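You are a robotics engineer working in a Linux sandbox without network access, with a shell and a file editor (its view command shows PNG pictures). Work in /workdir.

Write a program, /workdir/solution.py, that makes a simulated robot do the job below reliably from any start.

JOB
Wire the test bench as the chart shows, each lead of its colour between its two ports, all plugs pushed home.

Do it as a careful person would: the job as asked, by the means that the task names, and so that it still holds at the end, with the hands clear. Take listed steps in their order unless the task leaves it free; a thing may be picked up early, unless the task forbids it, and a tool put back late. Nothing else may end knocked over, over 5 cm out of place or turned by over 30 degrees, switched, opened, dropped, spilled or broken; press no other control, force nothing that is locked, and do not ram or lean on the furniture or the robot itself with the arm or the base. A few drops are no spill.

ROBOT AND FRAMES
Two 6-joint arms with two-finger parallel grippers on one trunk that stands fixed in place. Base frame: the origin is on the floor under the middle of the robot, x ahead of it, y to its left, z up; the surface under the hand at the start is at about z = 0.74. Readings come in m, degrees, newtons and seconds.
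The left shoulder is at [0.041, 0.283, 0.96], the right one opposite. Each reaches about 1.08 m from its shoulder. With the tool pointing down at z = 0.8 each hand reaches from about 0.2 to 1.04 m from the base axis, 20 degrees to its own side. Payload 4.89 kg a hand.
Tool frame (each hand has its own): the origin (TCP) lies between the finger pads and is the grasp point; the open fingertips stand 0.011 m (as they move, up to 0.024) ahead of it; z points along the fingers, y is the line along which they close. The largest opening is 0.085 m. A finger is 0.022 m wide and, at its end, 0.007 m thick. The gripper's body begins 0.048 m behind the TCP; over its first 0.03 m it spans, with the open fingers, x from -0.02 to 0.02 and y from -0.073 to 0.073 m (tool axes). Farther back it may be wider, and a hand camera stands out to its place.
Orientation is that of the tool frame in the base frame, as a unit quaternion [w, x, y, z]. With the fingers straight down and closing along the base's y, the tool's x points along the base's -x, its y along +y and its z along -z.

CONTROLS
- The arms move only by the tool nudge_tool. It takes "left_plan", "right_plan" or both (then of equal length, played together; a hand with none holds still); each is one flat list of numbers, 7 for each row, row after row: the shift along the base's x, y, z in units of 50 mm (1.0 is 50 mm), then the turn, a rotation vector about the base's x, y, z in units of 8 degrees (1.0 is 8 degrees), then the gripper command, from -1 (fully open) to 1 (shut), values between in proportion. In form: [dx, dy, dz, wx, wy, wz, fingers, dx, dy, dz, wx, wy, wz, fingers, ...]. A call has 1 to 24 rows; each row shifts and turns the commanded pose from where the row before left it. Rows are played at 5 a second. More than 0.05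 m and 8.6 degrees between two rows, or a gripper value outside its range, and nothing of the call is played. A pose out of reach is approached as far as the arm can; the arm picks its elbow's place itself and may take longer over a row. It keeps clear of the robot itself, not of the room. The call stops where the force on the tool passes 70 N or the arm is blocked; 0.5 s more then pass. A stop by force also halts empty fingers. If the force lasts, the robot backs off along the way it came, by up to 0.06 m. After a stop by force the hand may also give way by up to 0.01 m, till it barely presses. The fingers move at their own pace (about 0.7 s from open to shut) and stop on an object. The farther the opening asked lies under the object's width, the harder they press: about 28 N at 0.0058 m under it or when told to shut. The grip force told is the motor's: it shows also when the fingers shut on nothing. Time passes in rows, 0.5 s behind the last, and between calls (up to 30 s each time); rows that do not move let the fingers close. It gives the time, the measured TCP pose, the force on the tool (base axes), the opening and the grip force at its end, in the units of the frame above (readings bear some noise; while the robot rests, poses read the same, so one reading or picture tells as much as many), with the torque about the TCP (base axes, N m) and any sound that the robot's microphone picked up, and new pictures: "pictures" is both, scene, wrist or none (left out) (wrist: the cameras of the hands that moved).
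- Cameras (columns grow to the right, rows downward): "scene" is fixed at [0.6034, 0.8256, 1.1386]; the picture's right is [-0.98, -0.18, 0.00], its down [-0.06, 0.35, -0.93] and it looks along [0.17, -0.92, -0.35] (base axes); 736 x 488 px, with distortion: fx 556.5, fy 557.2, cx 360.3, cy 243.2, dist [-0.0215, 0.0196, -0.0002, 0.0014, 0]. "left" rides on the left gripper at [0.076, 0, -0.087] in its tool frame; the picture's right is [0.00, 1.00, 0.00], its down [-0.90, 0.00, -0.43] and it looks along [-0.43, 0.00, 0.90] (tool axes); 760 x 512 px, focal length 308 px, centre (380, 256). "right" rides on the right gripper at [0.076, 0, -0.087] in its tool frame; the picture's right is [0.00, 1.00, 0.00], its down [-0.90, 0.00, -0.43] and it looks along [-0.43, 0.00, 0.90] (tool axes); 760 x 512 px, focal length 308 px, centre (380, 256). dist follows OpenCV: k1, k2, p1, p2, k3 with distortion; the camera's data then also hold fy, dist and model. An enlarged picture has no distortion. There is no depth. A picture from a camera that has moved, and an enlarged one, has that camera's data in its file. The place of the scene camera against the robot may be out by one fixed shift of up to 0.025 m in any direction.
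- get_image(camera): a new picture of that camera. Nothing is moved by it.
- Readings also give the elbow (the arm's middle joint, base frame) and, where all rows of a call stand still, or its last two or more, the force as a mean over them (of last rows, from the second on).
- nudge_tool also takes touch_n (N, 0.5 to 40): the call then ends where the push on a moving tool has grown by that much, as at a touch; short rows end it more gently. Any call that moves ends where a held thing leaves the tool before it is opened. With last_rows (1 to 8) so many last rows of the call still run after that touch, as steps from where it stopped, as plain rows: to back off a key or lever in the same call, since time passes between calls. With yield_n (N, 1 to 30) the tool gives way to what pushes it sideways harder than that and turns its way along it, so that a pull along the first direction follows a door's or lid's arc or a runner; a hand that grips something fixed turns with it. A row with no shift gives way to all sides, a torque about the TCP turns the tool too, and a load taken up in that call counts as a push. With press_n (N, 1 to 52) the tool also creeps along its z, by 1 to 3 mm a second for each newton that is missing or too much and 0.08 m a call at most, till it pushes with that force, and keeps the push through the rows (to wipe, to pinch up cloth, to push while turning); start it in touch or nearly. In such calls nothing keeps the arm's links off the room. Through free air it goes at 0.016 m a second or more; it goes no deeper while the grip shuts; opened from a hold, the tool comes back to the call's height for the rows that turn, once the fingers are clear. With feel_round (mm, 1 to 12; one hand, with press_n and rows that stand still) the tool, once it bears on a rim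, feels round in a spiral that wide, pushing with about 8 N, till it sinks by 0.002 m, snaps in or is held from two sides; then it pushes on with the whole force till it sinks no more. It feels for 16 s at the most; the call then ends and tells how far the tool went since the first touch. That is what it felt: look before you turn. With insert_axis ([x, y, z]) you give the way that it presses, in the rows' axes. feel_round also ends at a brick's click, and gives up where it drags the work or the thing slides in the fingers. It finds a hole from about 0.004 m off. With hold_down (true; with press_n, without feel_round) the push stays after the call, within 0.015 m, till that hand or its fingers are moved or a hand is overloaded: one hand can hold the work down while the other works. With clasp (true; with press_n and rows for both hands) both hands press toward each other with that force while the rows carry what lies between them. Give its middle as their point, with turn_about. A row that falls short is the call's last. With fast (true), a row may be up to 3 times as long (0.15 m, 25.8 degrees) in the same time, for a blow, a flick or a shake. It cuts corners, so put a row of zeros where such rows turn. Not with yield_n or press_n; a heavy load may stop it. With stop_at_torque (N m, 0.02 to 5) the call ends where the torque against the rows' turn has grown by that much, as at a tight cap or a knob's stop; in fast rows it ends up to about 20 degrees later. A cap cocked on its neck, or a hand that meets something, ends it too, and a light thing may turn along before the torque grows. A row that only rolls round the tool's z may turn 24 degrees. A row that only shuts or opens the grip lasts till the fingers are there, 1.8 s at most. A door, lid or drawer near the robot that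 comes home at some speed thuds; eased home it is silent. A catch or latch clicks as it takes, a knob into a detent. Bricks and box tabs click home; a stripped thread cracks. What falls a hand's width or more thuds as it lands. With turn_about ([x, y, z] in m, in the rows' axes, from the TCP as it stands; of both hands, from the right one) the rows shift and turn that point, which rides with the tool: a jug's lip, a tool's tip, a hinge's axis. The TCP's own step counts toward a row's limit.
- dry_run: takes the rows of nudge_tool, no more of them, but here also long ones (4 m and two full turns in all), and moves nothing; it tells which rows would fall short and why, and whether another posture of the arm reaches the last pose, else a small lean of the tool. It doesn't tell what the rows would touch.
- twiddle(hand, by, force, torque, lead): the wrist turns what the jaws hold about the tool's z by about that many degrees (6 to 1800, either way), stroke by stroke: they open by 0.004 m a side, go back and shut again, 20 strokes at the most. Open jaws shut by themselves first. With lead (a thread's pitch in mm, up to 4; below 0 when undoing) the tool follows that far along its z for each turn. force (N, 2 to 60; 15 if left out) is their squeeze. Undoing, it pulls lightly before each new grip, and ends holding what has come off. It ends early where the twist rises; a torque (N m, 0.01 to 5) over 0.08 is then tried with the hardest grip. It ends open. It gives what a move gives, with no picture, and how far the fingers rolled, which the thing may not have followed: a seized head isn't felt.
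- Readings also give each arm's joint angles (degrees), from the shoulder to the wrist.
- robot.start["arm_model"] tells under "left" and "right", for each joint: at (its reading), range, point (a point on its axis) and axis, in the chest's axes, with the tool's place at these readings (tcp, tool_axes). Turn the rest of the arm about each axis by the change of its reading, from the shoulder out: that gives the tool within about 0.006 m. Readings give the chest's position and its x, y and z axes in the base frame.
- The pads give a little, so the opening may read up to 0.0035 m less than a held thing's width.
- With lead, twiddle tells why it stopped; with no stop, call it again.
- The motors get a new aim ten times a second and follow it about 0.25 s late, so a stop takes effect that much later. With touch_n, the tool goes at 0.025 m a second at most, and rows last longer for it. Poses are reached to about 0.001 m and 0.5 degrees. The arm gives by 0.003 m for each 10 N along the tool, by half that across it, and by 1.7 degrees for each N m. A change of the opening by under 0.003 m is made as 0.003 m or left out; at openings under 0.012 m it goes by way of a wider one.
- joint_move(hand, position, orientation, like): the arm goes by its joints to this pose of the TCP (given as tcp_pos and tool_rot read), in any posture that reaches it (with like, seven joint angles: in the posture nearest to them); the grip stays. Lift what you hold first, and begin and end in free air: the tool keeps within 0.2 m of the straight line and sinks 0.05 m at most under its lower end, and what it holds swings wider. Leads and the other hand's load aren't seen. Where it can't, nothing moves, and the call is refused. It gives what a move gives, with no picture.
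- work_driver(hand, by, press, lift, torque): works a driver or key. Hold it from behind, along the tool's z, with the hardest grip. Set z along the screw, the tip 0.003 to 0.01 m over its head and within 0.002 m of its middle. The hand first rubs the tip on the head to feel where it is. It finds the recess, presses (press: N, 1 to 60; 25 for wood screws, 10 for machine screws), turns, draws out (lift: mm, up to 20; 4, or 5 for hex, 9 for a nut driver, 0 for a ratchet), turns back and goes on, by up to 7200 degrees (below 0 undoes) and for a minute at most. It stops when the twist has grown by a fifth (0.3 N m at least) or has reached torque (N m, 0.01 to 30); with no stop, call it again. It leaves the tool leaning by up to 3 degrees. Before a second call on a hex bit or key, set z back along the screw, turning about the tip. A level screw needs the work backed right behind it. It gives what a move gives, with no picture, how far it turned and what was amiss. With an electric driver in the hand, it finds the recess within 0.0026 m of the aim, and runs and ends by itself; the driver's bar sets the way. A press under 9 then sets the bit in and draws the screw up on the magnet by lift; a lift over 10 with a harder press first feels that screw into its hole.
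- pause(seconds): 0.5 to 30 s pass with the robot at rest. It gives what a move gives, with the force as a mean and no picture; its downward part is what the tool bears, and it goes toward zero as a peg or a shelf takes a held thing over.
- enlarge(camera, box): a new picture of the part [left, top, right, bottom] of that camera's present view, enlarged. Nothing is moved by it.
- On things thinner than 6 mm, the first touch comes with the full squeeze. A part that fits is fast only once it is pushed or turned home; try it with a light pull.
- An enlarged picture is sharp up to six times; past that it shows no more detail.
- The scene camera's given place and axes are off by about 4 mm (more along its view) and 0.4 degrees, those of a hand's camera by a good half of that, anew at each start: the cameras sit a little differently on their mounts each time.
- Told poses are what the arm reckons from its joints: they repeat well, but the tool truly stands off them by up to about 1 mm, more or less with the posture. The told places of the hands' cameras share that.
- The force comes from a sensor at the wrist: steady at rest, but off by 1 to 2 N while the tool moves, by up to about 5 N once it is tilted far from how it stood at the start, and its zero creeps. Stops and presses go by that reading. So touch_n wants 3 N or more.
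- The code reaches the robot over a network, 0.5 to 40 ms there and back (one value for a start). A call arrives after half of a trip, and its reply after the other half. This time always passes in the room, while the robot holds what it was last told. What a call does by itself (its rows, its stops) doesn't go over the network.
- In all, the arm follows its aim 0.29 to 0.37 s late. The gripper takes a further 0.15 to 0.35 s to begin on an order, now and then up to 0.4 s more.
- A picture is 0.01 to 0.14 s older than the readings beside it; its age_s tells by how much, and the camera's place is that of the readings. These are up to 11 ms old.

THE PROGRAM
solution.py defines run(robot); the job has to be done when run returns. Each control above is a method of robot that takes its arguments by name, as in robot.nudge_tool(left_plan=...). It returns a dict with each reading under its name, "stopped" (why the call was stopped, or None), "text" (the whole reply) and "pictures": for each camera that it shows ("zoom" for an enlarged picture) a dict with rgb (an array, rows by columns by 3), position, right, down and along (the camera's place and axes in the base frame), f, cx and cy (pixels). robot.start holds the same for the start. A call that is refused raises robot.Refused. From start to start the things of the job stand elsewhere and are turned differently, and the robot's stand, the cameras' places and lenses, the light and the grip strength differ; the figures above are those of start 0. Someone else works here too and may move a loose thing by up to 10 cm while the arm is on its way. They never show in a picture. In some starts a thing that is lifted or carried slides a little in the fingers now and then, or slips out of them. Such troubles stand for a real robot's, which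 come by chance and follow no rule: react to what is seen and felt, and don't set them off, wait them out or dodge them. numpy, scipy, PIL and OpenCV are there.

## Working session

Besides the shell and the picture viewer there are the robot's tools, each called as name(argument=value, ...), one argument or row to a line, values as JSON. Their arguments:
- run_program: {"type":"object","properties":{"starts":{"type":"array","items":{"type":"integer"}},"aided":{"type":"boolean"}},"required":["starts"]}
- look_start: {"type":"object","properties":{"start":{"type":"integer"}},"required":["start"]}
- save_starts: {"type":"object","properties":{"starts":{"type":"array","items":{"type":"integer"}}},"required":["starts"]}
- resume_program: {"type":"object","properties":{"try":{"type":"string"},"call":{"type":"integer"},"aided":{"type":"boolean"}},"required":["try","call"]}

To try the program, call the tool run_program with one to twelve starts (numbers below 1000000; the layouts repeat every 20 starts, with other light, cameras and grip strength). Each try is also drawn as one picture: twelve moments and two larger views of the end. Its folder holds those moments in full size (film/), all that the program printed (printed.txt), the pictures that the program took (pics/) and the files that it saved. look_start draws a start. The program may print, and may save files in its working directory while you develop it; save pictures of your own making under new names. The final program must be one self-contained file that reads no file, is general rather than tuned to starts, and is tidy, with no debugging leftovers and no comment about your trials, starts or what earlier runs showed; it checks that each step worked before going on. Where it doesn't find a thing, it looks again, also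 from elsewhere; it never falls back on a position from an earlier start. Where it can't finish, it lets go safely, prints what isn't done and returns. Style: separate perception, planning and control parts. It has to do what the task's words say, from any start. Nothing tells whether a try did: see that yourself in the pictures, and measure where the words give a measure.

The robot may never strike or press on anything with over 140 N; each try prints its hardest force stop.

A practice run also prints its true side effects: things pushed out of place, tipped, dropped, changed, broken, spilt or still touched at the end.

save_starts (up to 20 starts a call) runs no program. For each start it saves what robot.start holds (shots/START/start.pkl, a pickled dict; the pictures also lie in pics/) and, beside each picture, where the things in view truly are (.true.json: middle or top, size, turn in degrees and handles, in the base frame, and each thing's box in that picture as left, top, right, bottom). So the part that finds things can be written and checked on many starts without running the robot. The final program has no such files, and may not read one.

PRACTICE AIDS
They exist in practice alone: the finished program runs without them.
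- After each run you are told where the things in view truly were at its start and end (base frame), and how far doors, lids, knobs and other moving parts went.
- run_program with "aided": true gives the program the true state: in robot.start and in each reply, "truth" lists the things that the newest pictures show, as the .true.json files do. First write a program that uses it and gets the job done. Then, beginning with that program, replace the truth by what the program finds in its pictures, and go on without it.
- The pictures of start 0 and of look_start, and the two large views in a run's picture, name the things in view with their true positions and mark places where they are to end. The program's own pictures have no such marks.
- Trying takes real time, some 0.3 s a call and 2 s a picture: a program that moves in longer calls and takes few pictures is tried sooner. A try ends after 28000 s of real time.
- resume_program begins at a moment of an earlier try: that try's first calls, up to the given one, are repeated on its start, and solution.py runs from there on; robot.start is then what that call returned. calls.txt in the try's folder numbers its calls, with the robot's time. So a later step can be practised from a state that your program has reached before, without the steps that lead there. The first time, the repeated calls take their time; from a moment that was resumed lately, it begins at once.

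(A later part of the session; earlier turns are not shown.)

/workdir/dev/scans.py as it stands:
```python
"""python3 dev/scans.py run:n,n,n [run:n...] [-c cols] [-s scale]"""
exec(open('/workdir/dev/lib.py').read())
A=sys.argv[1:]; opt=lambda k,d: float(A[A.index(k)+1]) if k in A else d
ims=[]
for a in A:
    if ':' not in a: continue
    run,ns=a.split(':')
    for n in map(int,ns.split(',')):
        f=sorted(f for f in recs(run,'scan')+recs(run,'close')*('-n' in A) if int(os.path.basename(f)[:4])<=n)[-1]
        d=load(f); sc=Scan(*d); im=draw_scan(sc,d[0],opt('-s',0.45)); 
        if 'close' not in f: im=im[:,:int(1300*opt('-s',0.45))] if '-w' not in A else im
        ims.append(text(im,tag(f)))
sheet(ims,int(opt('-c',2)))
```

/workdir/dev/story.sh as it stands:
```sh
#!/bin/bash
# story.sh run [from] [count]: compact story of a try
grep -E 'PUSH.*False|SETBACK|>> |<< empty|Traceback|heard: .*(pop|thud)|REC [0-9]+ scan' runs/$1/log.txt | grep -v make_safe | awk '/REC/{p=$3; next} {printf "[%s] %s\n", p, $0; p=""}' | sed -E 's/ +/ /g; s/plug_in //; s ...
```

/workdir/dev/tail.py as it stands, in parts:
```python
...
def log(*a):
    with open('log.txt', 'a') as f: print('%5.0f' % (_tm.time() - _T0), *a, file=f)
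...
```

```bash
cd /workdir; dev/story.sh 024_start102 | tail -22; awk '$1>=835 && $1<=935' runs/024_start102/log.txt | cut -c1-170 | head -90; cat dev/tail.py | head -80
```

```text
[32] 137 >> right blue test (0.782,-0.159,92) -> the right blue socket roll -20 landing [ 0.7405 -0.2653 0. ]
[44] 192 >> right blue test (0.746,-0.275,92) -> the left blue socket
[56] 235 >> right black test (0.718,-0.167,89) -> the right black socket landing [ 0.8131 -0.0409 0. ]
[68] 289 >> right black test (0.817,-0.067,69) -> the left black socket
[80] 326 >> right red test (0.662,-0.528,-93) -> the left red socket landing [ 0.7194 -0.4773 0. ]
[92] 384 >> right red test (0.729,-0.470,-98) -> the right red socket
[104] 427 >> clear left wide (0.817,0.337,83) -> [0.7176 0.3575] yaw 80 ANCHOR white narrow (0.747,-0.106,-99)
[112] 485 >> right wide (0.770,0.229,88) -> hub port 3 landing [ 0.7222 -0.2052 0. ]
[124] 637 >> right narrow (0.717,-0.200,-101) -> the pink phone
[136] 695 >> left wide (0.742,0.203,76) -> hub port 1 landing [ 0.7224 -0.1332 0. ]
[148] 772 >> right narrow (0.727,-0.129,-96) -> the green phone
[160] 836 >> left wide (0.675,0.325,13) -> hub port 4 landing [0.7219 0.2561 0. ]
[164] 902 PUSH left wide False from [-4.9 0. 0. ] to [5.8 0.1 0.2] port [0.9054 0.0064 0.04 ] tilt 33 prot 5.3
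[] 907 !! the plug did not stay in its port
[174] 915 >> left wide (0.648,0.326,100) -> hub port 2 landing [0.7013 0.3141 0. ]
[186] 992 >> left narrow (0.675,0.297,112) -> the red phone
[198] 1046 >> clear left narrow (0.726,0.255,93) -> [0.6586 0.2765] yaw 100
[204] 1077 >> left wide (0.721,-0.040,-72) -> hub port 4 landing [0.7219 0.2561 0. ]
[216] 1131 >> left narrow (0.719,0.245,94) -> the yellow phone
[220] 1173 >> recheck 0
[] 1173 >> empty_among 
[] 1194 << empty_among []
  835 REC 160 scan whiN(0.692,-0.007,-89|0.95|0.00) whiW(0.675,0.325,13|0.80|0.04) whiW(0.652,0.325,99|0.78|0.47)
  835 TRACE white [1554.7] [[0.692, -0.007]]
  836 TRACE white [2.5] [[0.692, -0.007]]
  836 PLAN Plugging [2, 1] 0.1s
  836 >> plug_in left white wide (0.675,0.325,13) -> hub port 4 roll 0 landing [0.7219 0.2561 0.    ]
  839    mv r t668 13 [ 0.3981 -0.3317  0.32  ] -0.8 0.0 -0.1 F [ 1.3 -0.8  0.5] gap 0.0853  
  842    mv l t672 10 [0.7049 0.3315 0.1262] 13.3 19.9 -0.1 F [-0.2 -0.9  1.4] gap 0.0241  
  843 REC 164 scan whiW(0.676,0.322,20|0.85|0.05) whiW(0.652,0.324,100|0.81|0.38)
  844    mv l t674 5 [0.6669 0.3186 0.04  ] 20.4 20.0 -0.1 F [-0.3 -0.8  1.7] gap 0.0241  
  847    mv l t676 11 [0.6669 0.3187 0.0265] 20.3 20.0 -0.1 F [ 0.6 -0.6  2.5] gap 0.0241 {'touch_n': 4.0} stopped in row 9 (left hand): the force on the tool changed by 
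  848    mv l t677 1 [0.6669 0.3185 0.0277] 20.3 20.0 -0.1 F [ 0.4 -0.6  1.9] gap 0.0241  
  848 << touch_down True level -0.3 felt [-0.4]
  851    mv l t679 0 [0.667  0.3185 0.0279] 20.3 20.0 -0.1 F [-0.  -0.3  2.2] gap 0.0165  
  859    mv l t683 14 [0.7422 0.2834 0.3993] 13.6 20.2 0.1 F [ 0.2 -0.3  1.3] gap 0.0165  
  866    mv l t686 12 [0.7411 0.1793 0.3722] -75.8 19.9 0.1 F [0.7 0.9 1.4] gap 0.0165  
  880    mv l t694 27 [0.7831 0.0075 0.0628] -0.4 20.3 0.1 F [ 0.1 -0.3  2. ] gap 0.0165  
  883 REC 166 measure_hold front [-12.1601  -0.0918  32.174 ] tilt 33.0 prot 5.3 share 0.65 2.4s
  888 REC 168 locate_port (array([0.9058, 0.0068, 0.04  ]), 0.9278412150864962) 0.1s
  891    mv l t698 5 [0.8487 0.0073 0.0601] 0.1 32.5 -0.1 F [ 0.4 -0.3  1.2] gap 0.0165  
  892 REC 170 locate_port (array([0.9054, 0.0064, 0.04  ]), 0.8875666348926752) 0.1s
  894    mv l t699 1 [0.8595 0.0062 0.0604] 0.1 32.6 -0.1 F [-0.6 -0.1  0.8] gap 0.0165  
  895    mv l t700 1 [0.8639 0.0065 0.0607] 0.1 32.5 -0.1 F [-0.3 -0.4  1.2] gap 0.0165  
  902    mv l t704 19 [0.8748 0.0063 0.0611] 0.4 32.2 -0.1 F [-1.  -0.5  0.9] gap 0.0159 {'touch_n': 21.0} stopped in row 15 (left hand): the force on the tool changed by
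  902 PUSH left wide False from [-4.9  0.   0. ] to [5.8 0.1 0.2] port [0.9054 0.0064 0.04  ] tilt 33 prot 5.3
  905    mv l t706 0 [0.8755 0.0066 0.0612] 0.3 32.6 0.1 F [-0.4 -0.6  1.8] gap 0.0209  
  906    mv l t706 1 [0.8723 0.0064 0.0594] 0.3 32.7 -0.1 F [ 0.3 -0.7  1.6] gap 0.0209  
  907    mv l t708 0 [0.8723 0.0065 0.0595] 0.3 32.7 -0.1 F [-0.1 -0.5  1.7] gap 0.0  
  907 !! SETBACK the plug did not stay in its port
  907 SAY Setback: the plug did not stay in its port.
  907 >> make_safe 
  908    mv l t710 0 [0.8723 0.0065 0.0595] 0.3 32.7 -0.1 F [ 0.1 -0.6  1.9] gap 0.0081  
  910    mv l t711 3 [0.8401 0.0058 0.1093] 0.3 32.7 -0.1 F [ 0.2 -0.1  1.4] gap 0.0081  
  911    mv l t714 7 [0.7226 0.0611 0.3214] 0.0 6.3 -0.2 F [ 0.1 -0.3  1.1] gap 0.0853  
  914 REC 174 scan whiN(0.691,-0.006,-89|0.96|0.00) whiW(0.648,0.326,100|0.95|0.00) whiN(0.726,0.255,93|0.95|0.00) whiW(0.882,-0.005,-29|0.65|0.00)
  914 TRACE white [  2.1 211.2] [[0.691, -0.006], [0.726, 0.255]]
  915 TRACE white [568.2   2. ] [[0.691, -0.006], [0.726, 0.255]]
  915 PLAN Plugging [2, 2] 0.1s
  915 >> plug_in left white wide (0.648,0.326,100) -> hub port 2 roll 0 landing [0.7013 0.3141 0.    ]
  920    mv l t721 18 [0.6423 0.3564 0.1258] 100.4 19.6 0.1 F [-0.4 -1.   1.6] gap 0.0244  
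  921 REC 178 scan whiW(0.648,0.323,101|0.97|0.00)
  922    mv l t723 5 [0.6509 0.3132 0.04  ] 101.5 20.1 -0.0 F [-0.8 -1.4  1.4] gap 0.0244  
  924    mv l t725 11 [0.651  0.313  0.0266] 101.5 19.9 -0.0 F [-0.1 -1.8  1.8] gap 0.0244 {'touch_n': 4.0} stopped in row 9 (left hand): the force on the tool changed by
  925    mv l t726 1 [0.651  0.3133 0.0276] 101.5 19.9 -0.0 F [-0.1 -1.7  1.2] gap 0.0244  
  925 << touch_down True level -0.3 felt [-0.3]
  927    mv l t728 0 [0.651  0.3133 0.0275] 101.5 19.9 -0.0 F [-0.3 -1.9  1.3] gap 0.0159  
  933    mv l t732 15 [0.7419 0.1978 0.4001] 100.3 20.0 -0.1 F [-0.3 -1.5  1.4] gap 0.0159  


# ---------------------------------------------------------------- DEV ONLY
import pickle as _pk, os as _os, time as _tm, traceback as _tb
np.set_printoptions(precision=4, suppress=True, linewidth=220)
_N = [0]
_T0 = _tm.time()
def log(*a):
    with open('log.txt', 'a') as f: print('%5.0f' % (_tm.time() - _T0), *a, file=f)
class _P(_pk.Pickler):
    def persistent_id(self, o):
        if isinstance(o, View):
            if not hasattr(o, '_f'):
                _N[0] += 1; o._f = 'rec/v%04d.png' % _N[0]
                o._g = np.maximum(o.rgb.max((0, 1)) / 255, 1); cv2.imwrite(o._f, (o.rgb / o._g)[..., ::-1].round().astype(np.uint8), [cv2.IMWRITE_PNG_COMPRESSION, 1])
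            return ('View', {k: v for k, v in o.__dict__.items() if k in ('_f', '_g', 'eye', 'axes', 'focal', 'centre', 'clear_rows')})
        if isinstance(o, Arm): return ('Arm', o.side)
        if isinstance(o, PlugType): return ('PlugType', o.name)
        if type(o).__name__ in ('Port', 'Link', 'Bench', 'Plug', 'Pose', 'Frame', 'Hold'):
            return (type(o).__name__, dict(o.__dict__))
def rec(name, *data):
    _os.makedirs('rec', exist_ok=True); _N[0] += 1; n = _N[0]
    with open('rec/%04d_%s.pkl' % (n, name), 'wb') as f: _P(f).dump(data)
    return n
def _recorded(name, show=lambda r: r):
    fn = globals()[name]
    def wrapper(*a):
        n = rec(name, *a); t = _tm.process_time(); r = fn(*a)
        log('REC', n, name, show(r), '%.1fs' % (_tm.process_time() - t)); return r
    globals()[name] = wrapper
_play = Arm.play
def _play2(self, steps, rest=0, **o):
    r = _play(self, steps, rest, **o); p = self.pose
    heard = [l for l in self.reply['text'].splitlines() if 'heard' in l]
    log('   mv', self.side[0], 't%.0f' % self.reply['time_s'], len(steps), p.position, '%.1f %.1f %.1f' % (p.yaw, p.tilt, p.roll), 'F', self.force.round(1), 'gap', self.gap, o or '', self.reply['stopped'] or '', *heard)
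    return r
Arm.play = _play2
_scan_init = Scan.__init__
def _scan_init2(self, *a):
    n = rec('scan' if a[-1] > 0.0004 else 'close', *a); _scan_init(self, *a)
    log('REC', n, 'scan', ' '.join('%s%s(%.3f,%.3f,%.0f|%.2f|%.2f)' % (p.colour[:3], p.kind.name[0].upper(), *p.position[:2], p.yaw, p.score, self.crowding(p)) for p in self.plugs))
Scan.__init__ = _scan_init2
_trace = Scan.trace
def _trace2(self, *a):
    r = _trace(self, *a); a[0] == 'white' and log('TRACE', a[0], r[0].round(1), [p.position[:2].round(3).tolist() for p in a[3]]); return r
Scan.trace = _trace2
for _n in ('measure_mount', 'locate_port', 'read_chart'): _recorded(_n)
_recorded('measure_hold', lambda r: 'front %s tilt %.1f prot %.1f share %.2f' % (r[0].front * 1e3, r[0].tilt, r[0].protrusion * 1e3, r[1]))
def _logged(cls, name, show=lambda *a: '', out=lambda self, r, *a: r, quiet=False):
    fn = getattr(cls, name)
    def wrapper(self, *a, **k):
        if not quiet: log('>>', name, show(*a))
        r = fn(self, *a, **k)
        o = out(self, r, *a)
        if o is not None: log('<<', name, o)
        return r
    setattr(cls, name, wrapper)
_setback_init = Setback.__init__
def _sb(self, m): log('!! SETBACK', m); _setback_init(self, m)
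Setback.__init__ = _sb
def _pl(p): return 'RESET' if p is None else '%s %s (%.3f,%.3f,%.0f)' % (p.colour, p.kind.name, *p.position[:2], p.yaw)
_logged(Handler, 'plug_in', lambda p: '%s %s -> %s roll %.0f landing %s' % (p.arm.side, _pl(p.plug), p.port.name, p.roll, p.landing))
_logged(Handler, 'clear', lambda p: '%s %s -> %s yaw %.0f rough %s' % (p.arm.side, _pl(p.plug), p.paths[-1][-1].position[:2], p.paths[-1][-1].yaw, str(p.rough) + (' ANCHOR ' + _pl(p.anchor) if p.anchor else '')))
_logged(Handler, 'rake', lambda p: '%s %s from %s to %s' % (p.arm.side, _pl(p.plug), p.start.position, p.end.position))
_logged(Handler, 'touch_down', out=lambda s, r, *a: '%s level %.1f felt %s' % (r, s.arm.level * 1e3, np.round(np.array(s.arm.felt_heights[-1:]) * 1e3, 1)), quiet=True)
_logged(Handler, 'press', lambda p: p.name)
_logged(Handler, 'make_safe')
_logged(Rig, 'empty_among', out=lambda s, r, *a: [p.name for p in r]); _logged(Job, 'recheck', lambda n: n)
_logged(Rig, 'survey', out=lambda s, r: (rec('survey', s.bench, None, s.frame), s.frame.yaw, s.bench.front, s.bench.face, s.bench.left, s.bench.right))
_ts = Planner.toward_start
def _ts2(self, scan, leads, *a, **k):
    t = _tm.process_time(); r = _ts(self, scan, leads, *a, **k); log('PLAN', type(r).__name__, [len(l.plugs) for l in leads], '%.1fs' % (_tm.process_time() - t)); return r
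Planner.toward_start = _ts2
_le = Scan.loose_end
def _le2(self, link):
    p = _le(self, link); home = link.other(*link.open_ports)
    if p: log('LAND', link.colour, 'err', ((p.position - link.landing)[:2] * 1e3).round(), 'yaw %.0f' % wrap(p.yaw - yaw_of(link.landing - home.cable_end)), 'score %.2f crowd %.2f' % (p.score, self.crowding(p)))
    else: log('LAND', link.colour, 'none')
    return p
Scan.loose_end = _le2
```

```bash
cd /workdir; python3 dev/scans.py 024_start102:104,112,124,136,160,174 024_start305:114,122 -c 2 -s 0.5
```

```text
(no output)
```

View /tmp/a.png

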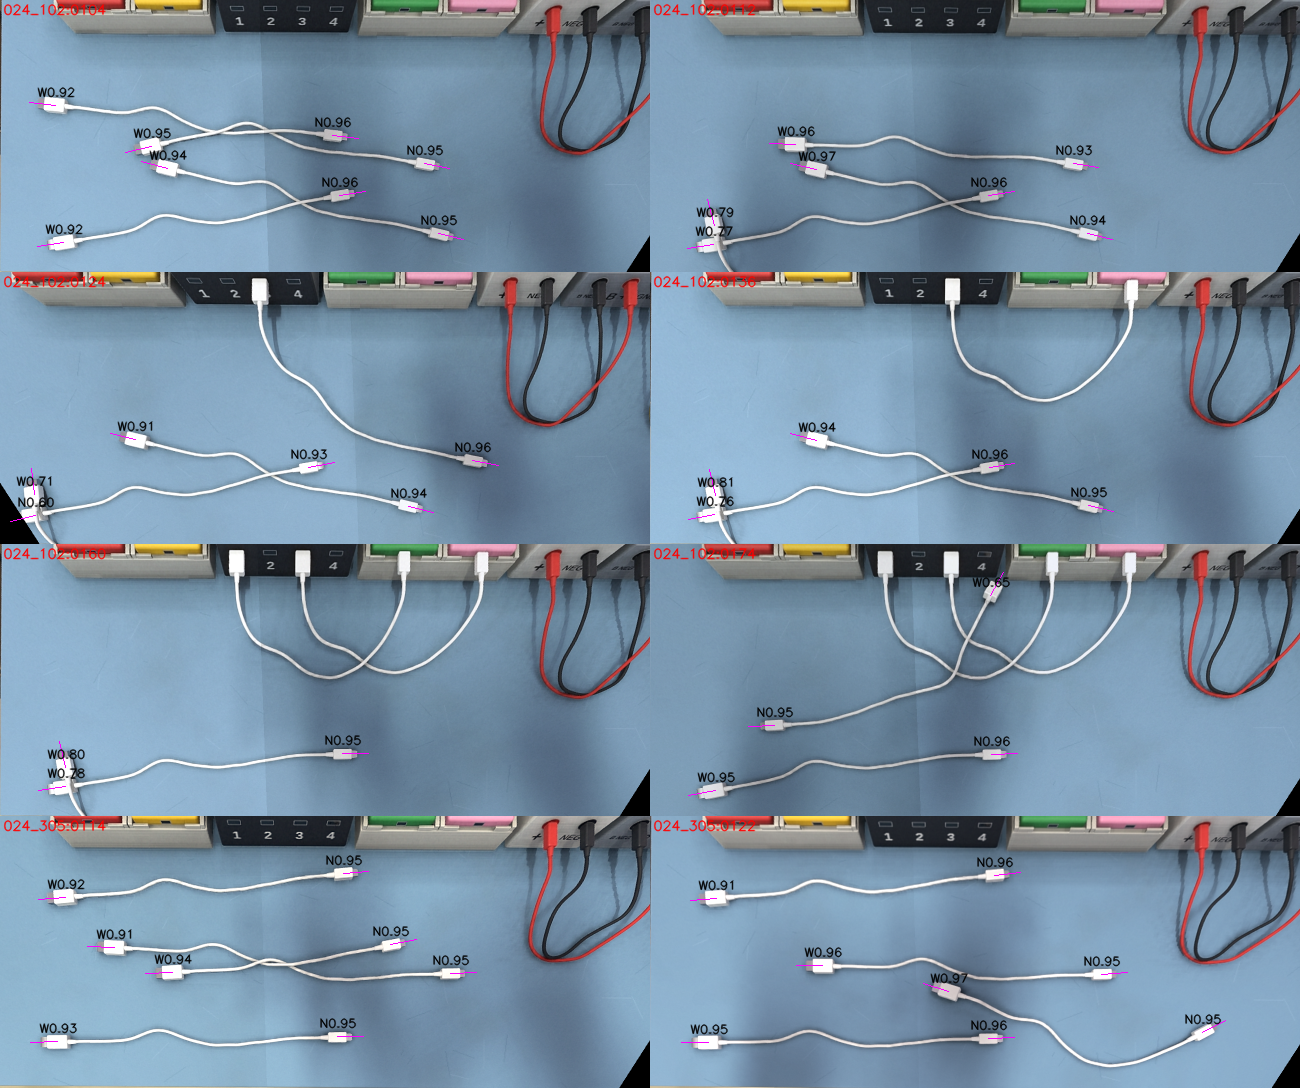

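```bash
cd /workdir; awk '$1>=420 && $1<=486' runs/024_start102/log.txt | cut -c1-190; echo; awk '$1>=470 && $1<=545' runs/024_start305/log.txt | cut -c1-190; ls runs/024_start102 runs/024_start102/film
```

```text
  420    mv r t415 3 [ 0.8589 -0.3603  0.1165] 0.1 20.7 0.1 F [ 2.6 -0.9 -0.3] gap 0.0177  
  422    mv r t418 12 [0.7215 0.0618 0.3214] 0.1 6.2 -0.3 F [ 1.2 -0.6  0. ] gap 0.0853  
  424 REC 104 scan whiN(0.709,-0.004,-80|0.96|0.00) whiN(0.781,0.005,-97|0.96|0.05) whiN(0.663,-0.122,-103|0.95|0.00) whiN(0.747,-0.106,-99|0.95|0.00) whiW(0.768,0.223,103|0.95|0.11) whiW(0.
  425 TRACE white [207.5  54.3 244.7   1.5] [[0.709, -0.004], [0.781, 0.005], [0.663, -0.122], [0.747, -0.106]]
  425 TRACE white [ 61.1 329.    2.3 211.2] [[0.709, -0.004], [0.781, 0.005], [0.663, -0.122], [0.747, -0.106]]
  425 TRACE white [  2.6 278.  275.4 218.3] [[0.709, -0.004], [0.781, 0.005], [0.663, -0.122], [0.747, -0.106]]
  426 TRACE white [171.7   2.1 781.2 208.6] [[0.709, -0.004], [0.781, 0.005], [0.663, -0.122], [0.747, -0.106]]
  427 PLAN Clearing [2, 2, 2, 2] 0.8s
  427 >> clear left white wide (0.817,0.337,83) -> [0.7176 0.3575] yaw 80 rough False ANCHOR white narrow (0.747,-0.106,-99)
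  430    mv r t426 13 [ 0.3979 -0.3326  0.3197] -0.2 0.1 0.5 F [ 0.8 -1.1  0.1] gap 0.0853  
  430    mv l t427 2 [0.4021 0.3285 0.3195] -0.3 0.1 0.2 F [-0.  -0.3  1.7] gap 0.0853  
  432    mv r t431 17 [ 0.7436 -0.1345  0.1266] -99.6 19.7 -0.1 F [ 1.  -1.2 -0.6] gap 0.02  
  433 REC 108 scan whiN(0.746,-0.106,-100|0.97|0.00)
  434    mv r t433 5 [ 0.746  -0.1028  0.0376] -100.2 4.2 0.0 F [ 1.1 -1.7  0.2] gap 0.02  
  435    mv r t435 10 [ 0.747  -0.1028  0.0251] -100.2 4.2 0.0 F [ 0.5 -1.   0.4] gap 0.02 {'touch_n': 4.0} stopped in row 9 (right hand): the force on the tool changed by as much as was ask
  436    mv r t436 1 [ 0.7472 -0.1027  0.0261] -100.2 4.2 0.0 F [ 0.6 -1.3 -0.3] gap 0.02  
  436 << touch_down True level 0.0 felt [0.1]
  437    mv r t438 0 [ 0.7472 -0.1027  0.026 ] -100.2 4.2 0.0 F [ 0.5 -1.4 -0.2] gap 0.0119  
  440    mv l t442 15 [0.8212 0.3666 0.1271] 83.3 19.9 -0.0 F [-0.7 -0.8  1.6] gap 0.0241  
  441 REC 110 scan whiW(0.815,0.336,84|0.97|0.00)
  443    mv l t444 5 [0.8141 0.3334 0.0381] 84.5 4.1 0.1 F [-0.3 -0.1  1. ] gap 0.0241  
  445    mv l t446 11 [0.815  0.3333 0.0247] 84.5 4.1 0.1 F [-0.1 -0.6  1.7] gap 0.0241 {'touch_n': 4.0} stopped in row 10 (left hand): the force on the tool changed by as much as was asked;
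  446    mv l t447 1 [0.8149 0.3334 0.026 ] 84.5 4.2 0.0 F [-0.2 -0.8  0.9] gap 0.0241  
  446 << touch_down True level -0.3 felt [-0.3]
  447    mv l t449 0 [0.8149 0.3334 0.026 ] 84.5 4.2 0.0 F [-0.1 -0.6  1.4] gap 0.0159  
  455    mv l t454 20 [0.7791 0.2832 0.3988] 83.3 4.0 0.3 F [-0.1 -0.1  1.1] gap 0.0159  
  457    mv r t455 0 [ 0.7473 -0.1025  0.0262] -100.2 4.2 0.0 F [ 0.8 -1.5 -0.9] gap 0.0197  
  458    mv r t457 3 [ 0.7479 -0.0981  0.0853] -100.2 4.2 0.0 F [ 0.9 -0.5 -0.6] gap 0.0197  
  462    mv r t460 15 [ 0.3973 -0.3316  0.3202] -0.3 0.0 0.0 F [ 1.  -0.7 -0.2] gap 0.0197  
  465    mv l t463 7 [0.6734 0.1099 0.3717] 80.3 3.8 -0.2 F [-0.3  0.1  1.1] gap 0.0159  
  471    mv l t468 18 [0.7184 0.3579 0.0427] 79.7 4.1 0.1 F [-0.  -0.9  1.6] gap 0.0159  
  474    mv l t470 6 [0.7186 0.3577 0.0268] 79.7 4.1 0.1 F [-0.1 -0.6  1.6] gap 0.0159 {'touch_n': 4.0} 
  476    mv l t471 0 [0.7186 0.3577 0.0268] 79.7 4.1 0.1 F [-0.2 -0.5  1.3] gap 0.0235  
  477    mv l t472 3 [0.7181 0.3536 0.0863] 79.7 4.1 0.1 F [-0.3 -0.1  1.2] gap 0.0235  
  481    mv l t476 12 [0.7224 0.061  0.3215] 0.1 6.0 -0.1 F [ 0.2 -0.2  0.9] gap 0.0853  
  483 REC 112 scan whiW(0.741,0.204,77|0.97|0.00) whiN(0.709,-0.003,-80|0.96|0.00) whiW(0.770,0.229,88|0.96|0.02) whiN(0.663,-0.122,-102|0.94|0.00) whiN(0.747,-0.104,-99|0.93|0.00) whiW(0.67
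  483 TRACE white [ 62.1   2.1 204.1] [[0.709, -0.003], [0.663, -0.122], [0.747, -0.104]]
  484 TRACE white [116.  246.5   1.9] [[0.709, -0.003], [0.663, -0.122], [0.747, -0.104]]
  484 TRACE white [3031.5 4064.6 6021.1] [[0.709, -0.003], [0.663, -0.122], [0.747, -0.104]]
  484 TRACE white [  1.7 265.1 206.7] [[0.709, -0.003], [0.663, -0.122], [0.747, -0.104]]
  485 PLAN Plugging [2, 2, 2, 1] 0.3s
  485 >> plug_in right white wide (0.770,0.229,88) -> hub port 3 roll 0 landing [ 0.7222 -0.2052  0.    ]

  471 REC 114 scan whiN(0.874,0.038,-84|0.95|0.00) whiN(0.678,0.045,-89|0.95|0.00) whiN(0.754,-0.091,-88|0.95|0.00) whiN(0.788,-0.020,-78|0.95|0.00) whiW(0.756,0.243,93|0.94|0.00) whiW(0.672
  472 TRACE white [511.9 292.4   2.   21.6] [[0.874, 0.038], [0.678, 0.045], [0.754, -0.091], [0.788, -0.02]]
  472 TRACE white [1916.6    2.5  677.1  509.7] [[0.874, 0.038], [0.678, 0.045], [0.754, -0.091], [0.788, -0.02]]
  472 TRACE white [   1.8 1888.2 1069.2  357. ] [[0.874, 0.038], [0.678, 0.045], [0.754, -0.091], [0.788, -0.02]]
  473 TRACE white [451.4 235.4  30.6   2.1] [[0.874, 0.038], [0.678, 0.045], [0.754, -0.091], [0.788, -0.02]]
  474 PLAN Clearing [2, 2, 2, 2] 0.8s
  474 >> clear left white wide (0.785,0.312,87) -> [0.7326 0.0875] yaw 80 rough False ANCHOR white narrow (0.754,-0.091,-88)
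  477    mv r t480 14 [ 0.3974 -0.3332  0.3199] -0.7 -0.1 0.2 F [0.  0.3 0.4] gap 0.0847  
  478    mv l t481 2 [0.4027 0.3266 0.3206] -0.5 -0.2 0.2 F [ 0.2 -0.3  0.1] gap 0.0851  
  480    mv r t485 16 [ 0.7554 -0.1206  0.1261] -88.1 20.3 -0.5 F [-1.7  1.6  0.2] gap 0.0201  
  481 REC 118 scan whiN(0.753,-0.093,-89|0.96|0.00)
  482    mv r t487 5 [ 0.7523 -0.089   0.0381] -88.9 4.0 0.2 F [-0.6  0.   0.4] gap 0.0201  
  483    mv r t489 11 [ 0.7526 -0.0889  0.0248] -88.9 4.0 0.2 F [-0.7  0.3  1.1] gap 0.0201 {'touch_n': 4.0} stopped in row 10 (right hand): the force on the tool changed by as much as was a
  484    mv r t490 1 [ 0.7523 -0.0888  0.0259] -88.9 4.0 0.2 F [-0.3  0.2 -0.2] gap 0.0201  
  484 << touch_down True level -0.3 felt [-0.4]
  485    mv r t492 0 [ 0.7524 -0.0888  0.0258] -88.9 4.0 0.2 F [-0.2  0.1  0. ] gap 0.0122  
  491    mv l t497 17 [0.7872 0.3432 0.1261] 87.1 20.0 0.1 F [-0.8  0.   0.2] gap 0.0239  
  492 REC 120 scan whiW(0.784,0.311,87|0.97|0.00)
  495    mv l t500 5 [0.783  0.3088 0.0383] 87.0 4.1 -0.3 F [-0.4  0.3  0.4] gap 0.0239  
  497    mv l t502 11 [0.7844 0.3094 0.0245] 87.0 4.1 -0.2 F [-0.2 -0.2  1.5] gap 0.0239 {'touch_n': 4.0} stopped in row 10 (left hand): the force on the tool changed by as much as was asked
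  498    mv l t503 1 [0.7844 0.3093 0.026 ] 87.0 4.1 -0.3 F [-0.1 -0.4  0.2] gap 0.0239  
  498 << touch_down True level -0.5 felt [-0.5]
  499    mv l t505 0 [0.7844 0.3093 0.026 ] 87.0 4.1 -0.3 F [ 0.2 -0.1 -0.1] gap 0.016  
  507    mv l t510 18 [0.7774 0.3296 0.3994] 87.0 4.0 0.3 F [-0.4  0.  -0.4] gap 0.016  
  509    mv r t511 0 [ 0.7524 -0.0888  0.0258] -88.9 4.0 0.2 F [-0.6  0.5  0. ] gap 0.0209  
  511    mv r t513 3 [ 0.7523 -0.0845  0.0861] -88.9 3.9 0.3 F [-0.9  0.2  0.1] gap 0.0209  
  516    mv r t516 14 [ 0.3978 -0.3332  0.3191] -0.6 0.1 0.2 F [-0.2  0.3  0.3] gap 0.0209  
runs/024_start102:
calls.txt
film
film.png
log.txt
pics
printed.txt
rec
solution.py

runs/024_start102/film:
00_0s.png
01_36s.png
02_76s.png
03_113s.png
04_168s.png
05_238s.png
06_299s.png
07_419s.png
08_579s.png
09_714s.png
10_834s.png
11_945s.png
```

```bash
cd /workdir; cat > /tmp/land.py <<'E'
import re,glob,numpy as np
rows=[]
for f in sorted(glob.glob('/workdir/runs/0[12][0-9]_*/log.txt')):
    if int(f.split('/')[-2][:3])<17: continue
    last=None
    for l in open(f):
        m=re.search(r'>> plug_in (\w+) (.*) -> (.*) roll (\S+) landing \[\s*(\S+)\s+(\S+)',l)
        if m: last=(m.group(2),m.group(3),float(m.group(5)),float(m.group(6)))
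        if 'SETBACK' in l: last=None
        m=re.search(r'LAND (\w+) err \[\s*(\S+?)\s+(\S+?)\s*\] yaw (\S+)',l)
        if m and last: rows.append((f.split('/')[-2],m.group(1),last[2],last[3],float(m.group(2)),float(m.group(3)),float(m.group(4)))); last=None
        if 'LAND' in l and 'none' in l and last: print('none',f.split('/')[-2],last); last=None
for col in ('white','test'):
    R=[r for r in rows if (r[1]=='white')==(col=='white')]
    e=np.array([r[4:7] for r in R]); print(col,len(R),'mean',e.mean(0).round(1),'sd',e.std(0).round(1),'pct x',np.percentile(e[:,0],[0,2,10,50,90,98,100]),'pct y',np.percentile(e[:,1],[0,2,10,50,90,98,100]))
    for r in R:
        if abs(r[4])>30: print('  ',r)
E
python3 /tmp/land.py
cat > /tmp/clr.py <<'E'
import re,glob,numpy as np
for f in sorted(glob.glob('/workdir/runs/0[12][0-9]_*/log.txt')):
    if int(f.split('/')[-2][:3])<17: continue
    last=None
    for l in open(f):
        m=re.search(r'>> clear (\w+) (\w+) (\w+) (\S+) -> \[\s*(\S+)\s+(\S+?)\s*\] yaw (\S+)',l)
        if m: last=(m.group(2),m.group(3),float(m.group(5)),float(m.group(6)),float(m.group(7))); n=0
        if 'SETBACK' in l: last=None
        if last and ' scan ' in l:
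            P=[(c,k,float(x),float(y),float(a)) for c,k,x,y,a in re.findall(r'(\w\w\w)(\w)\((\S+?),(\S+?),(\S+?)\|',l)]
            if len(P)>=2 and prev_gap>0.08:
                h=np.radians(last[4]); free=np.array(last[2:4])-0.333*np.array([np.cos(h),np.sin(h)])
                C=[p for p in P if p[0]==last[0][:3] and p[4]*last[4]<0]
                H=[p for p in P if p[0]==last[0][:3]]
                hb=min(H,key=lambda p:np.hypot(p[2]-last[2],p[3]-last[3]))
                b=min(C,key=lambda p:np.hypot(p[2]-free[0],p[3]-free[1])) if C else None
                print(f.split('/')[-2],last,'held err',((np.array(hb[2:4])-last[2:4])*1e3).round(),'free',free.round(3),'err',b and ((np.array(b[2:4])-free)*1e3).round(), b and b[4]); last=None
        m=re.search(r'gap (\S+)',l)
        if m: prev_gap=float(m.group(1))
E
python3 /tmp/clr.py
```

```text
none 019_start143715 ('white wide (0.658,0.353,90)', 'hub port 2', 0.702, 0.309)
white 79 mean [ 2.9 -3.9  0.9] sd [22.1 17.2 29.2] pct x [-41.   -29.08 -17.4    0.    20.8   72.12  96.  ] pct y [-76.   -38.44 -22.2   -3.    12.6   35.88  48.  ]
   ('019_start265512', 'white', 0.7211, -0.1775, 47.0, -13.0, 32.0)
   ('019_start356719', 'white', 0.7453, -0.2421, -41.0, 22.0, 7.0)
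   ('019_start731204', 'white', 0.7211, 0.3875, -33.0, -22.0, -10.0)
   ('022_start102', 'white', 0.7224, -0.1332, 85.0, 5.0, 62.0)
   ('022_start102', 'white', 0.7011, 0.3142, 96.0, -76.0, -85.0)
   ('022_start305', 'white', 0.7018, 0.36, 43.0, -5.0, -50.0)
   ('022_start77702', 'white', 0.7222, 0.2654, 32.0, -8.0, -43.0)
   ('022_start900018', 'white', 0.7005, 0.2719, 40.0, -7.0, -46.0)
   ('024_start305', 'white', 0.7234, -0.0868, 37.0, 48.0, 61.0)
   ('024_start4413', 'white', 0.7216, -0.1293, 62.0, -8.0, 44.0)
test 104 mean [  2.  -14.3 -13.5] sd [18.5 19.1 20.6] pct x [-60.   -46.64 -15.7    2.5   23.    43.7   48.  ] pct y [-79.   -73.28 -30.7  -12.     5.    19.82  31.  ]
   ('019_start143715', 'yellow', 0.7869, -0.2108, -60.0, -49.0, -14.0)
   ('019_start731204', 'yellow', 0.7012, -0.1923, -41.0, -44.0, 49.0)
   ('022_start305', 'yellow', 0.764, -0.1667, 31.0, -74.0, -69.0)
   ('022_start900011', 'blue', 0.8159, -0.2372, -53.0, -51.0, -24.0)
   ('024_start58206', 'yellow', 0.6983, -0.2451, 36.0, 2.0, -36.0)
   ('024_start58206', 'yellow', 0.8134, -0.1952, -40.0, -27.0, -23.0)
   ('024_start58206', 'yellow', 0.6983, -0.2453, 39.0, 14.0, -27.0)
   ('024_start58206', 'yellow', 0.7194, -0.2312, 48.0, -4.0, -46.0)
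   ('024_start58206', 'yellow', 0.6785, -0.2609, 31.0, 20.0, -23.0)
   ('024_start58206', 'yellow', 0.6983, -0.2451, 48.0, 6.0, 6.0)
   ('024_start58206', 'yellow', 0.7194, -0.2314, 31.0, -79.0, 46.0)
   ('024_start58206', 'yellow', 0.6785, -0.2613, 44.0, -16.0, 14.0)
   ('024_start58206', 'blue', 0.8134, -0.2347, -47.0, -17.0, -11.0)
019_start143715 ('white', 'wide', 0.658, 0.3515, 90.0) held err [0. 2.] free [0.658 0.018] err [21.  2.] -87.0
019_start265512 ('white', 'wide', 0.673, -0.1615, -90.0) held err [ 1. -2.] free [0.673 0.172] err [-5. -2.] 96.0
019_start265512 ('white', 'wide', 0.703, 0.2335, 90.0) held err [1. 2.] free [ 0.703 -0.1  ] err [ 3. -1.] -88.0
019_start356719 ('white', 'wide', 0.6604, 0.2195, 100.0) held err [1. 4.] free [ 0.718 -0.108] err [6. 2.] -75.0
019_start356719 ('white', 'narrow', 0.6606, -0.1015, 100.0) held err [0. 2.] free [ 0.718 -0.429] err [-9.  1.] -76.0
019_start412907 ('white', 'narrow', 0.673, 0.2405, 90.0) held err [-1.  6.] free [ 0.673 -0.093] err [43. 94.] -91.0
019_start412907 ('white', 'narrow', 0.7474, 0.2405, 80.0) held err [4. 3.] free [ 0.69  -0.087] err [1. 2.] -98.0
019_start870016 ('white', 'wide', 0.7476, -0.0545, 80.0) held err [1. 1.] free [ 0.69  -0.382] err [ 2. -1.] -95.0
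022_start102 ('white', 'wide', 0.7626, 0.3575, 80.0) held err [ 2. 10.] free [0.705 0.03 ] err [-17.  34.] -121.0
022_start305 ('white', 'wide', 0.7326, 0.1255, 80.0) held err [1. 2.] free [ 0.675 -0.202] err [14. -2.] -99.0
022_start900009 ('white', 'wide', 0.658, 0.1595, 90.0) held err [1. 4.] free [ 0.658 -0.174] err [-27.   4.] -98.0
022_start900018 ('white', 'wide', 0.6584, 0.1535, 100.0) held err [-1.  6.] free [ 0.716 -0.174] err [ 8. 16.] -55.0
024_start102 ('white', 'wide', 0.7176, 0.3575, 80.0) held err [-44. -31.] free [0.66 0.03] err [ 49. -33.] -80.0
024_start102 ('white', 'narrow', 0.6586, 0.2765, 100.0) held err [-1.  8.] free [ 0.716 -0.051] err [ 5. 11.] -72.0
024_start305 ('white', 'wide', 0.7326, 0.0875, 80.0) held err [0. 4.] free [ 0.675 -0.24 ] err [ 9. 26.] -63.0
024_start4413 ('white', 'wide', 0.6897, -0.3064, -100.0) held err [ -1. -13.] free [0.748 0.022] err [ -7. -11.] 84.0
024_start4413 ('white', 'wide', 0.7626, 0.3615, 80.0) held err [1. 5.] free [0.705 0.034] err [10.  0.] -95.0
024_start58206 ('white', 'narrow', 0.7474, 0.0005, 80.0) held err [1. 4.] free [ 0.69  -0.327] err [-8.  6.] -93.0
024_start58206 ('white', 'wide', 0.658, 0.2015, 90.0) held err [0. 2.] free [ 0.658 -0.132] err [3. 1.] -86.0
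024_start900011 ('white', 'wide', 0.6917, -0.2704, -100.0) held err [  0. -12.] free [0.75  0.058] err [ 20. -18.] 82.0
024_start900016 ('white', 'wide', 0.7476, -0.0505, 80.0) held err [1. 1.] free [ 0.69  -0.378] err [1. 0.] -95.0
```

```bash
cd /workdir; grep -h LAND runs/024_start58206/log.txt | head -22; grep -h LAND runs/019_*/log.txt runs/022_*/log.txt runs/024_start{102,305,4413,900011,900016}/log.txt | awk '$NF>0.055 && $NF!="none"'; grep -h "rough True" runs/*/log.txt | head; grep -h "came down on" runs/0[12]*/log.txt | grep SETB | wc -l
```

```text
  140 LAND red err [19.  1.] yaw -24 score 0.87 crowd 0.00
  234 LAND yellow err [36.  2.] yaw -36 score 0.93 crowd 0.32
  293 LAND yellow err [-40. -27.] yaw -23 score 0.89 crowd 0.11
  346 LAND yellow err [29. 17.] yaw -24 score 0.91 crowd 0.11
  404 LAND yellow err [ -8. -17.] yaw -23 score 0.90 crowd 0.06
  413 LAND yellow err [ -8. -17.] yaw -23 score 0.88 crowd 0.07
  471 LAND yellow err [39. 14.] yaw -27 score 0.93 crowd 0.36
  631 LAND yellow err [-14. -24.] yaw -26 score 0.77 crowd 0.10
  716 LAND yellow err [48. -4.] yaw -46 score 0.92 crowd 0.36
  806 LAND yellow err [-21. -20.] yaw -20 score 0.90 crowd 0.24
  893 LAND yellow err [31. 20.] yaw -23 score 0.92 crowd 0.17
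  987 LAND yellow err [  2. -15.] yaw -4 score 0.95 crowd 0.23
 1062 LAND yellow err [48.  6.] yaw 6 score 0.92 crowd 0.10
 1126 LAND yellow err [ -2. -23.] yaw -27 score 0.79 crowd 0.15
 1192 LAND yellow err [  2. -60.] yaw 37 score 0.91 crowd 0.08
 1260 LAND yellow err [ 18. -28.] yaw -13 score 0.71 crowd 0.15
 1319 LAND yellow err [ 31. -79.] yaw 46 score 0.89 crowd 0.10
 1376 LAND yellow err [ -2. -28.] yaw -12 score 0.80 crowd 0.20
 1433 LAND yellow err [ 28. -77.] yaw 28 score 0.79 crowd 0.34
 1488 LAND yellow err [ 44. -16.] yaw 14 score 0.94 crowd 0.07
 1548 LAND yellow err [ 14. -60.] yaw 4 score 0.88 crowd 0.20
 1607 LAND yellow err [ 12. -62.] yaw 23 score 0.89 crowd 0.00
  157 LAND blue err [ 7. 11.] yaw -3 score 0.93 crowd 0.10
  401 LAND yellow err [  7. -11.] yaw -31 score 0.90 crowd 0.15
 1047 LAND white err [85.  5.] yaw 62 score 0.76 crowd 0.23
 1016 LAND white err [40. -7.] yaw -46 score 0.96 crowd 0.25
  282 LAND black err [ 23. -18.] yaw 2 score 0.91 crowd 0.14
  263 LAND blue err [21.  5.] yaw -11 score 0.92 crowd 0.10
 2913 >> clear left white narrow (0.757,0.153,36) -> [0.6586 0.2365] yaw 100 rough True
 2928 >> clear left white narrow (0.791,-0.028,-34) -> [0.6586 0.2365] yaw 100 rough True
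 2952 >> clear left white narrow (0.788,-0.023,-29) -> [0.6586 0.2365] yaw 100 rough True
 2977 >> clear left white narrow (0.757,0.153,38) -> [0.6586 0.2365] yaw 100 rough True
 2996 >> clear left white narrow (0.790,-0.020,-24) -> [0.6586 0.2365] yaw 100 rough True
 3067 >> clear left white narrow (0.703,-0.136,-36) -> [0.6586 0.2365] yaw 100 rough True
 3089 >> clear left white narrow (0.704,-0.137,-36) -> [0.6586 0.2365] yaw 100 rough True
 3114 >> clear left white narrow (0.785,-0.017,-27) -> [0.6586 0.2365] yaw 100 rough True
 3141 >> clear left white narrow (0.749,0.276,36) -> [0.6586 0.2365] yaw 100 rough True
 1765 >> clear left white narrow (0.760,0.088,-86) -> [0.7154 0.3645] yaw 80 rough True
8
```

```bash
cd /workdir; python3 dev/scans.py 024_start58206:130,140,152,162,172,184,196,206,216,226,236,246,258,282 -c 3 -s 0.36
```

```text
(no output)
```

View /tmp/a.png

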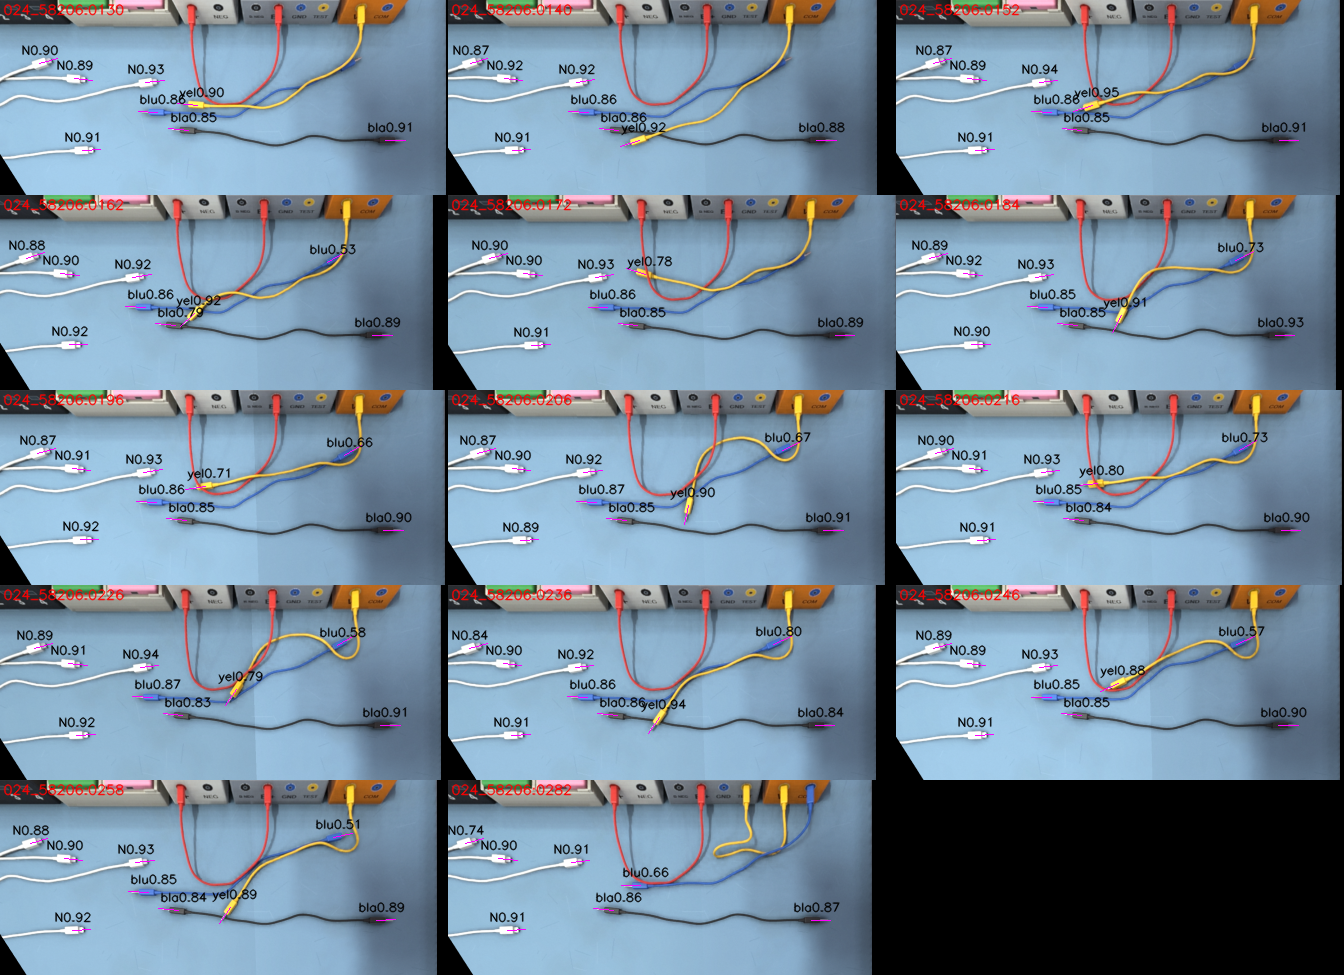

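```bash
cd /workdir; cat > /tmp/push.py <<'E'
import re,glob,numpy as np,collections
rows=[]
for f in sorted(glob.glob('/workdir/runs/0[12][0-9]_*/log.txt')):
    if int(f.split('/')[-2][:3])<15: continue
    first=True
    for l in open(f):
        if 'measure_hold' in l: first=True; share=float(re.search(r'share (\S+)',l).group(1))
        m=re.search(r'PUSH (\w+) (\w+) (\w+) from \[(.*?)\] to \[(.*?)\].*tilt (\S+) prot (\S+)',l)
        if m and first:
            first=False
            rows.append((f.split('/')[-2],l.split()[0],m.group(2),m.group(3)=='True',float(m.group(5).split()[0]),float(m.group(6)),float(m.group(7)),share))
for k in ('wide','narrow','test'):
    R=[r for r in rows if r[2]==k]; print(k,len(R),'ok',sum(r[3] for r in R),'tilt',np.percentile([r[5] for r in R],[0,2,10,50,90,98,100]),'prot',np.percentile([r[6] for r in R],[0,2,10,50,90,98,100]))
    for r in R:
        if not r[3] or abs(r[5]-21)>5: print('   ',r)
E
python3 /tmp/push.py
```

```text
wide 81 ok 80 tilt [16.  18.  20.  21.  28.  33.4 35. ] prot [1.8  2.16 2.5  3.1  4.3  5.24 5.4 ]
    ('019_start143715', '1131', 'wide', True, 10.8, 29.0, 5.0, 0.61)
    ('019_start356719', '921', 'wide', True, 9.9, 28.0, 4.1, 0.76)
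    ('019_start870016', '916', 'wide', True, 12.0, 27.0, 4.0, 0.72)
    ('022_start102', '1286', 'wide', True, 11.6, 34.0, 5.4, 0.73)
    ('022_start900009', '1311', 'wide', True, 9.5, 28.0, 3.8, 0.67)
    ('022_start900018', '1415', 'wide', True, 10.8, 31.0, 4.7, 0.69)
    ('024_start102', '902', 'wide', False, 5.8, 33.0, 5.3, 0.65)
    ('024_start102', '1119', 'wide', True, 12.9, 35.0, 5.2, 0.63)
    ('024_start305', '978', 'wide', True, 11.6, 30.0, 4.4, 0.7)
    ('024_start4413', '936', 'wide', True, 10.2, 28.0, 4.3, 0.72)
    ('024_start58206', '2606', 'wide', True, 11.3, 29.0, 4.5, 0.63)
    ('024_start900011', '1008', 'wide', True, 10.8, 28.0, 3.6, 0.7)
    ('024_start900016', '800', 'wide', True, 10.4, 29.0, 4.0, 0.71)
narrow 78 ok 76 tilt [14.   16.54 19.   20.   21.   29.46 31.  ] prot [1.5  1.8  2.4  3.2  3.83 4.7  5.7 ]
    ('019_start356719', '1234', 'narrow', True, 9.0, 29.0, 4.6, 0.68)
    ('019_start412907', '1372', 'narrow', True, 9.7, 30.0, 4.7, 0.67)
    ('019_start990010', '795', 'narrow', False, 2.8, 19.0, 2.3, 0.73)
    ('024_start58206', '2329', 'narrow', True, 11.2, 31.0, 5.7, 0.68)
    ('024_start900016', '887', 'narrow', False, 4.3, 20.0, 2.7, 0.67)
    ('024_start900016', '927', 'narrow', True, 7.4, 14.0, 3.5, 0.79)
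test 183 ok 174 tilt [15.   18.64 20.   21.   22.   23.36 35.  ] prot [2.3   2.7   3.    3.5   4.    4.372 6.4  ]
    ('019_start143715', '599', 'test', False, 11.7, 23.0, 3.9, 0.66)
    ('019_start870016', '146', 'test', False, 0.7, 15.0, 3.4, 0.53)
    ('022_start58206', '531', 'test', True, 18.0, 31.0, 5.6, 0.71)
    ('022_start900009', '687', 'test', False, 11.6, 20.0, 3.6, 0.72)
    ('024_start58206', '335', 'test', False, 9.2, 22.0, 4.0, 0.81)
    ('024_start58206', '965', 'test', False, 10.8, 22.0, 3.8, 0.77)
    ('024_start58206', '1179', 'test', False, 12.5, 22.0, 4.2, 0.84)
    ('024_start58206', '1246', 'test', False, 9.7, 22.0, 4.1, 0.83)
    ('024_start58206', '1594', 'test', False, 9.6, 22.0, 4.2, 0.82)
    ('024_start900011', '404', 'test', True, 15.1, 35.0, 6.4, 0.75)
    ('024_start900016', '98', 'test', False, 9.2, 18.0, 3.3, 0.59)
```

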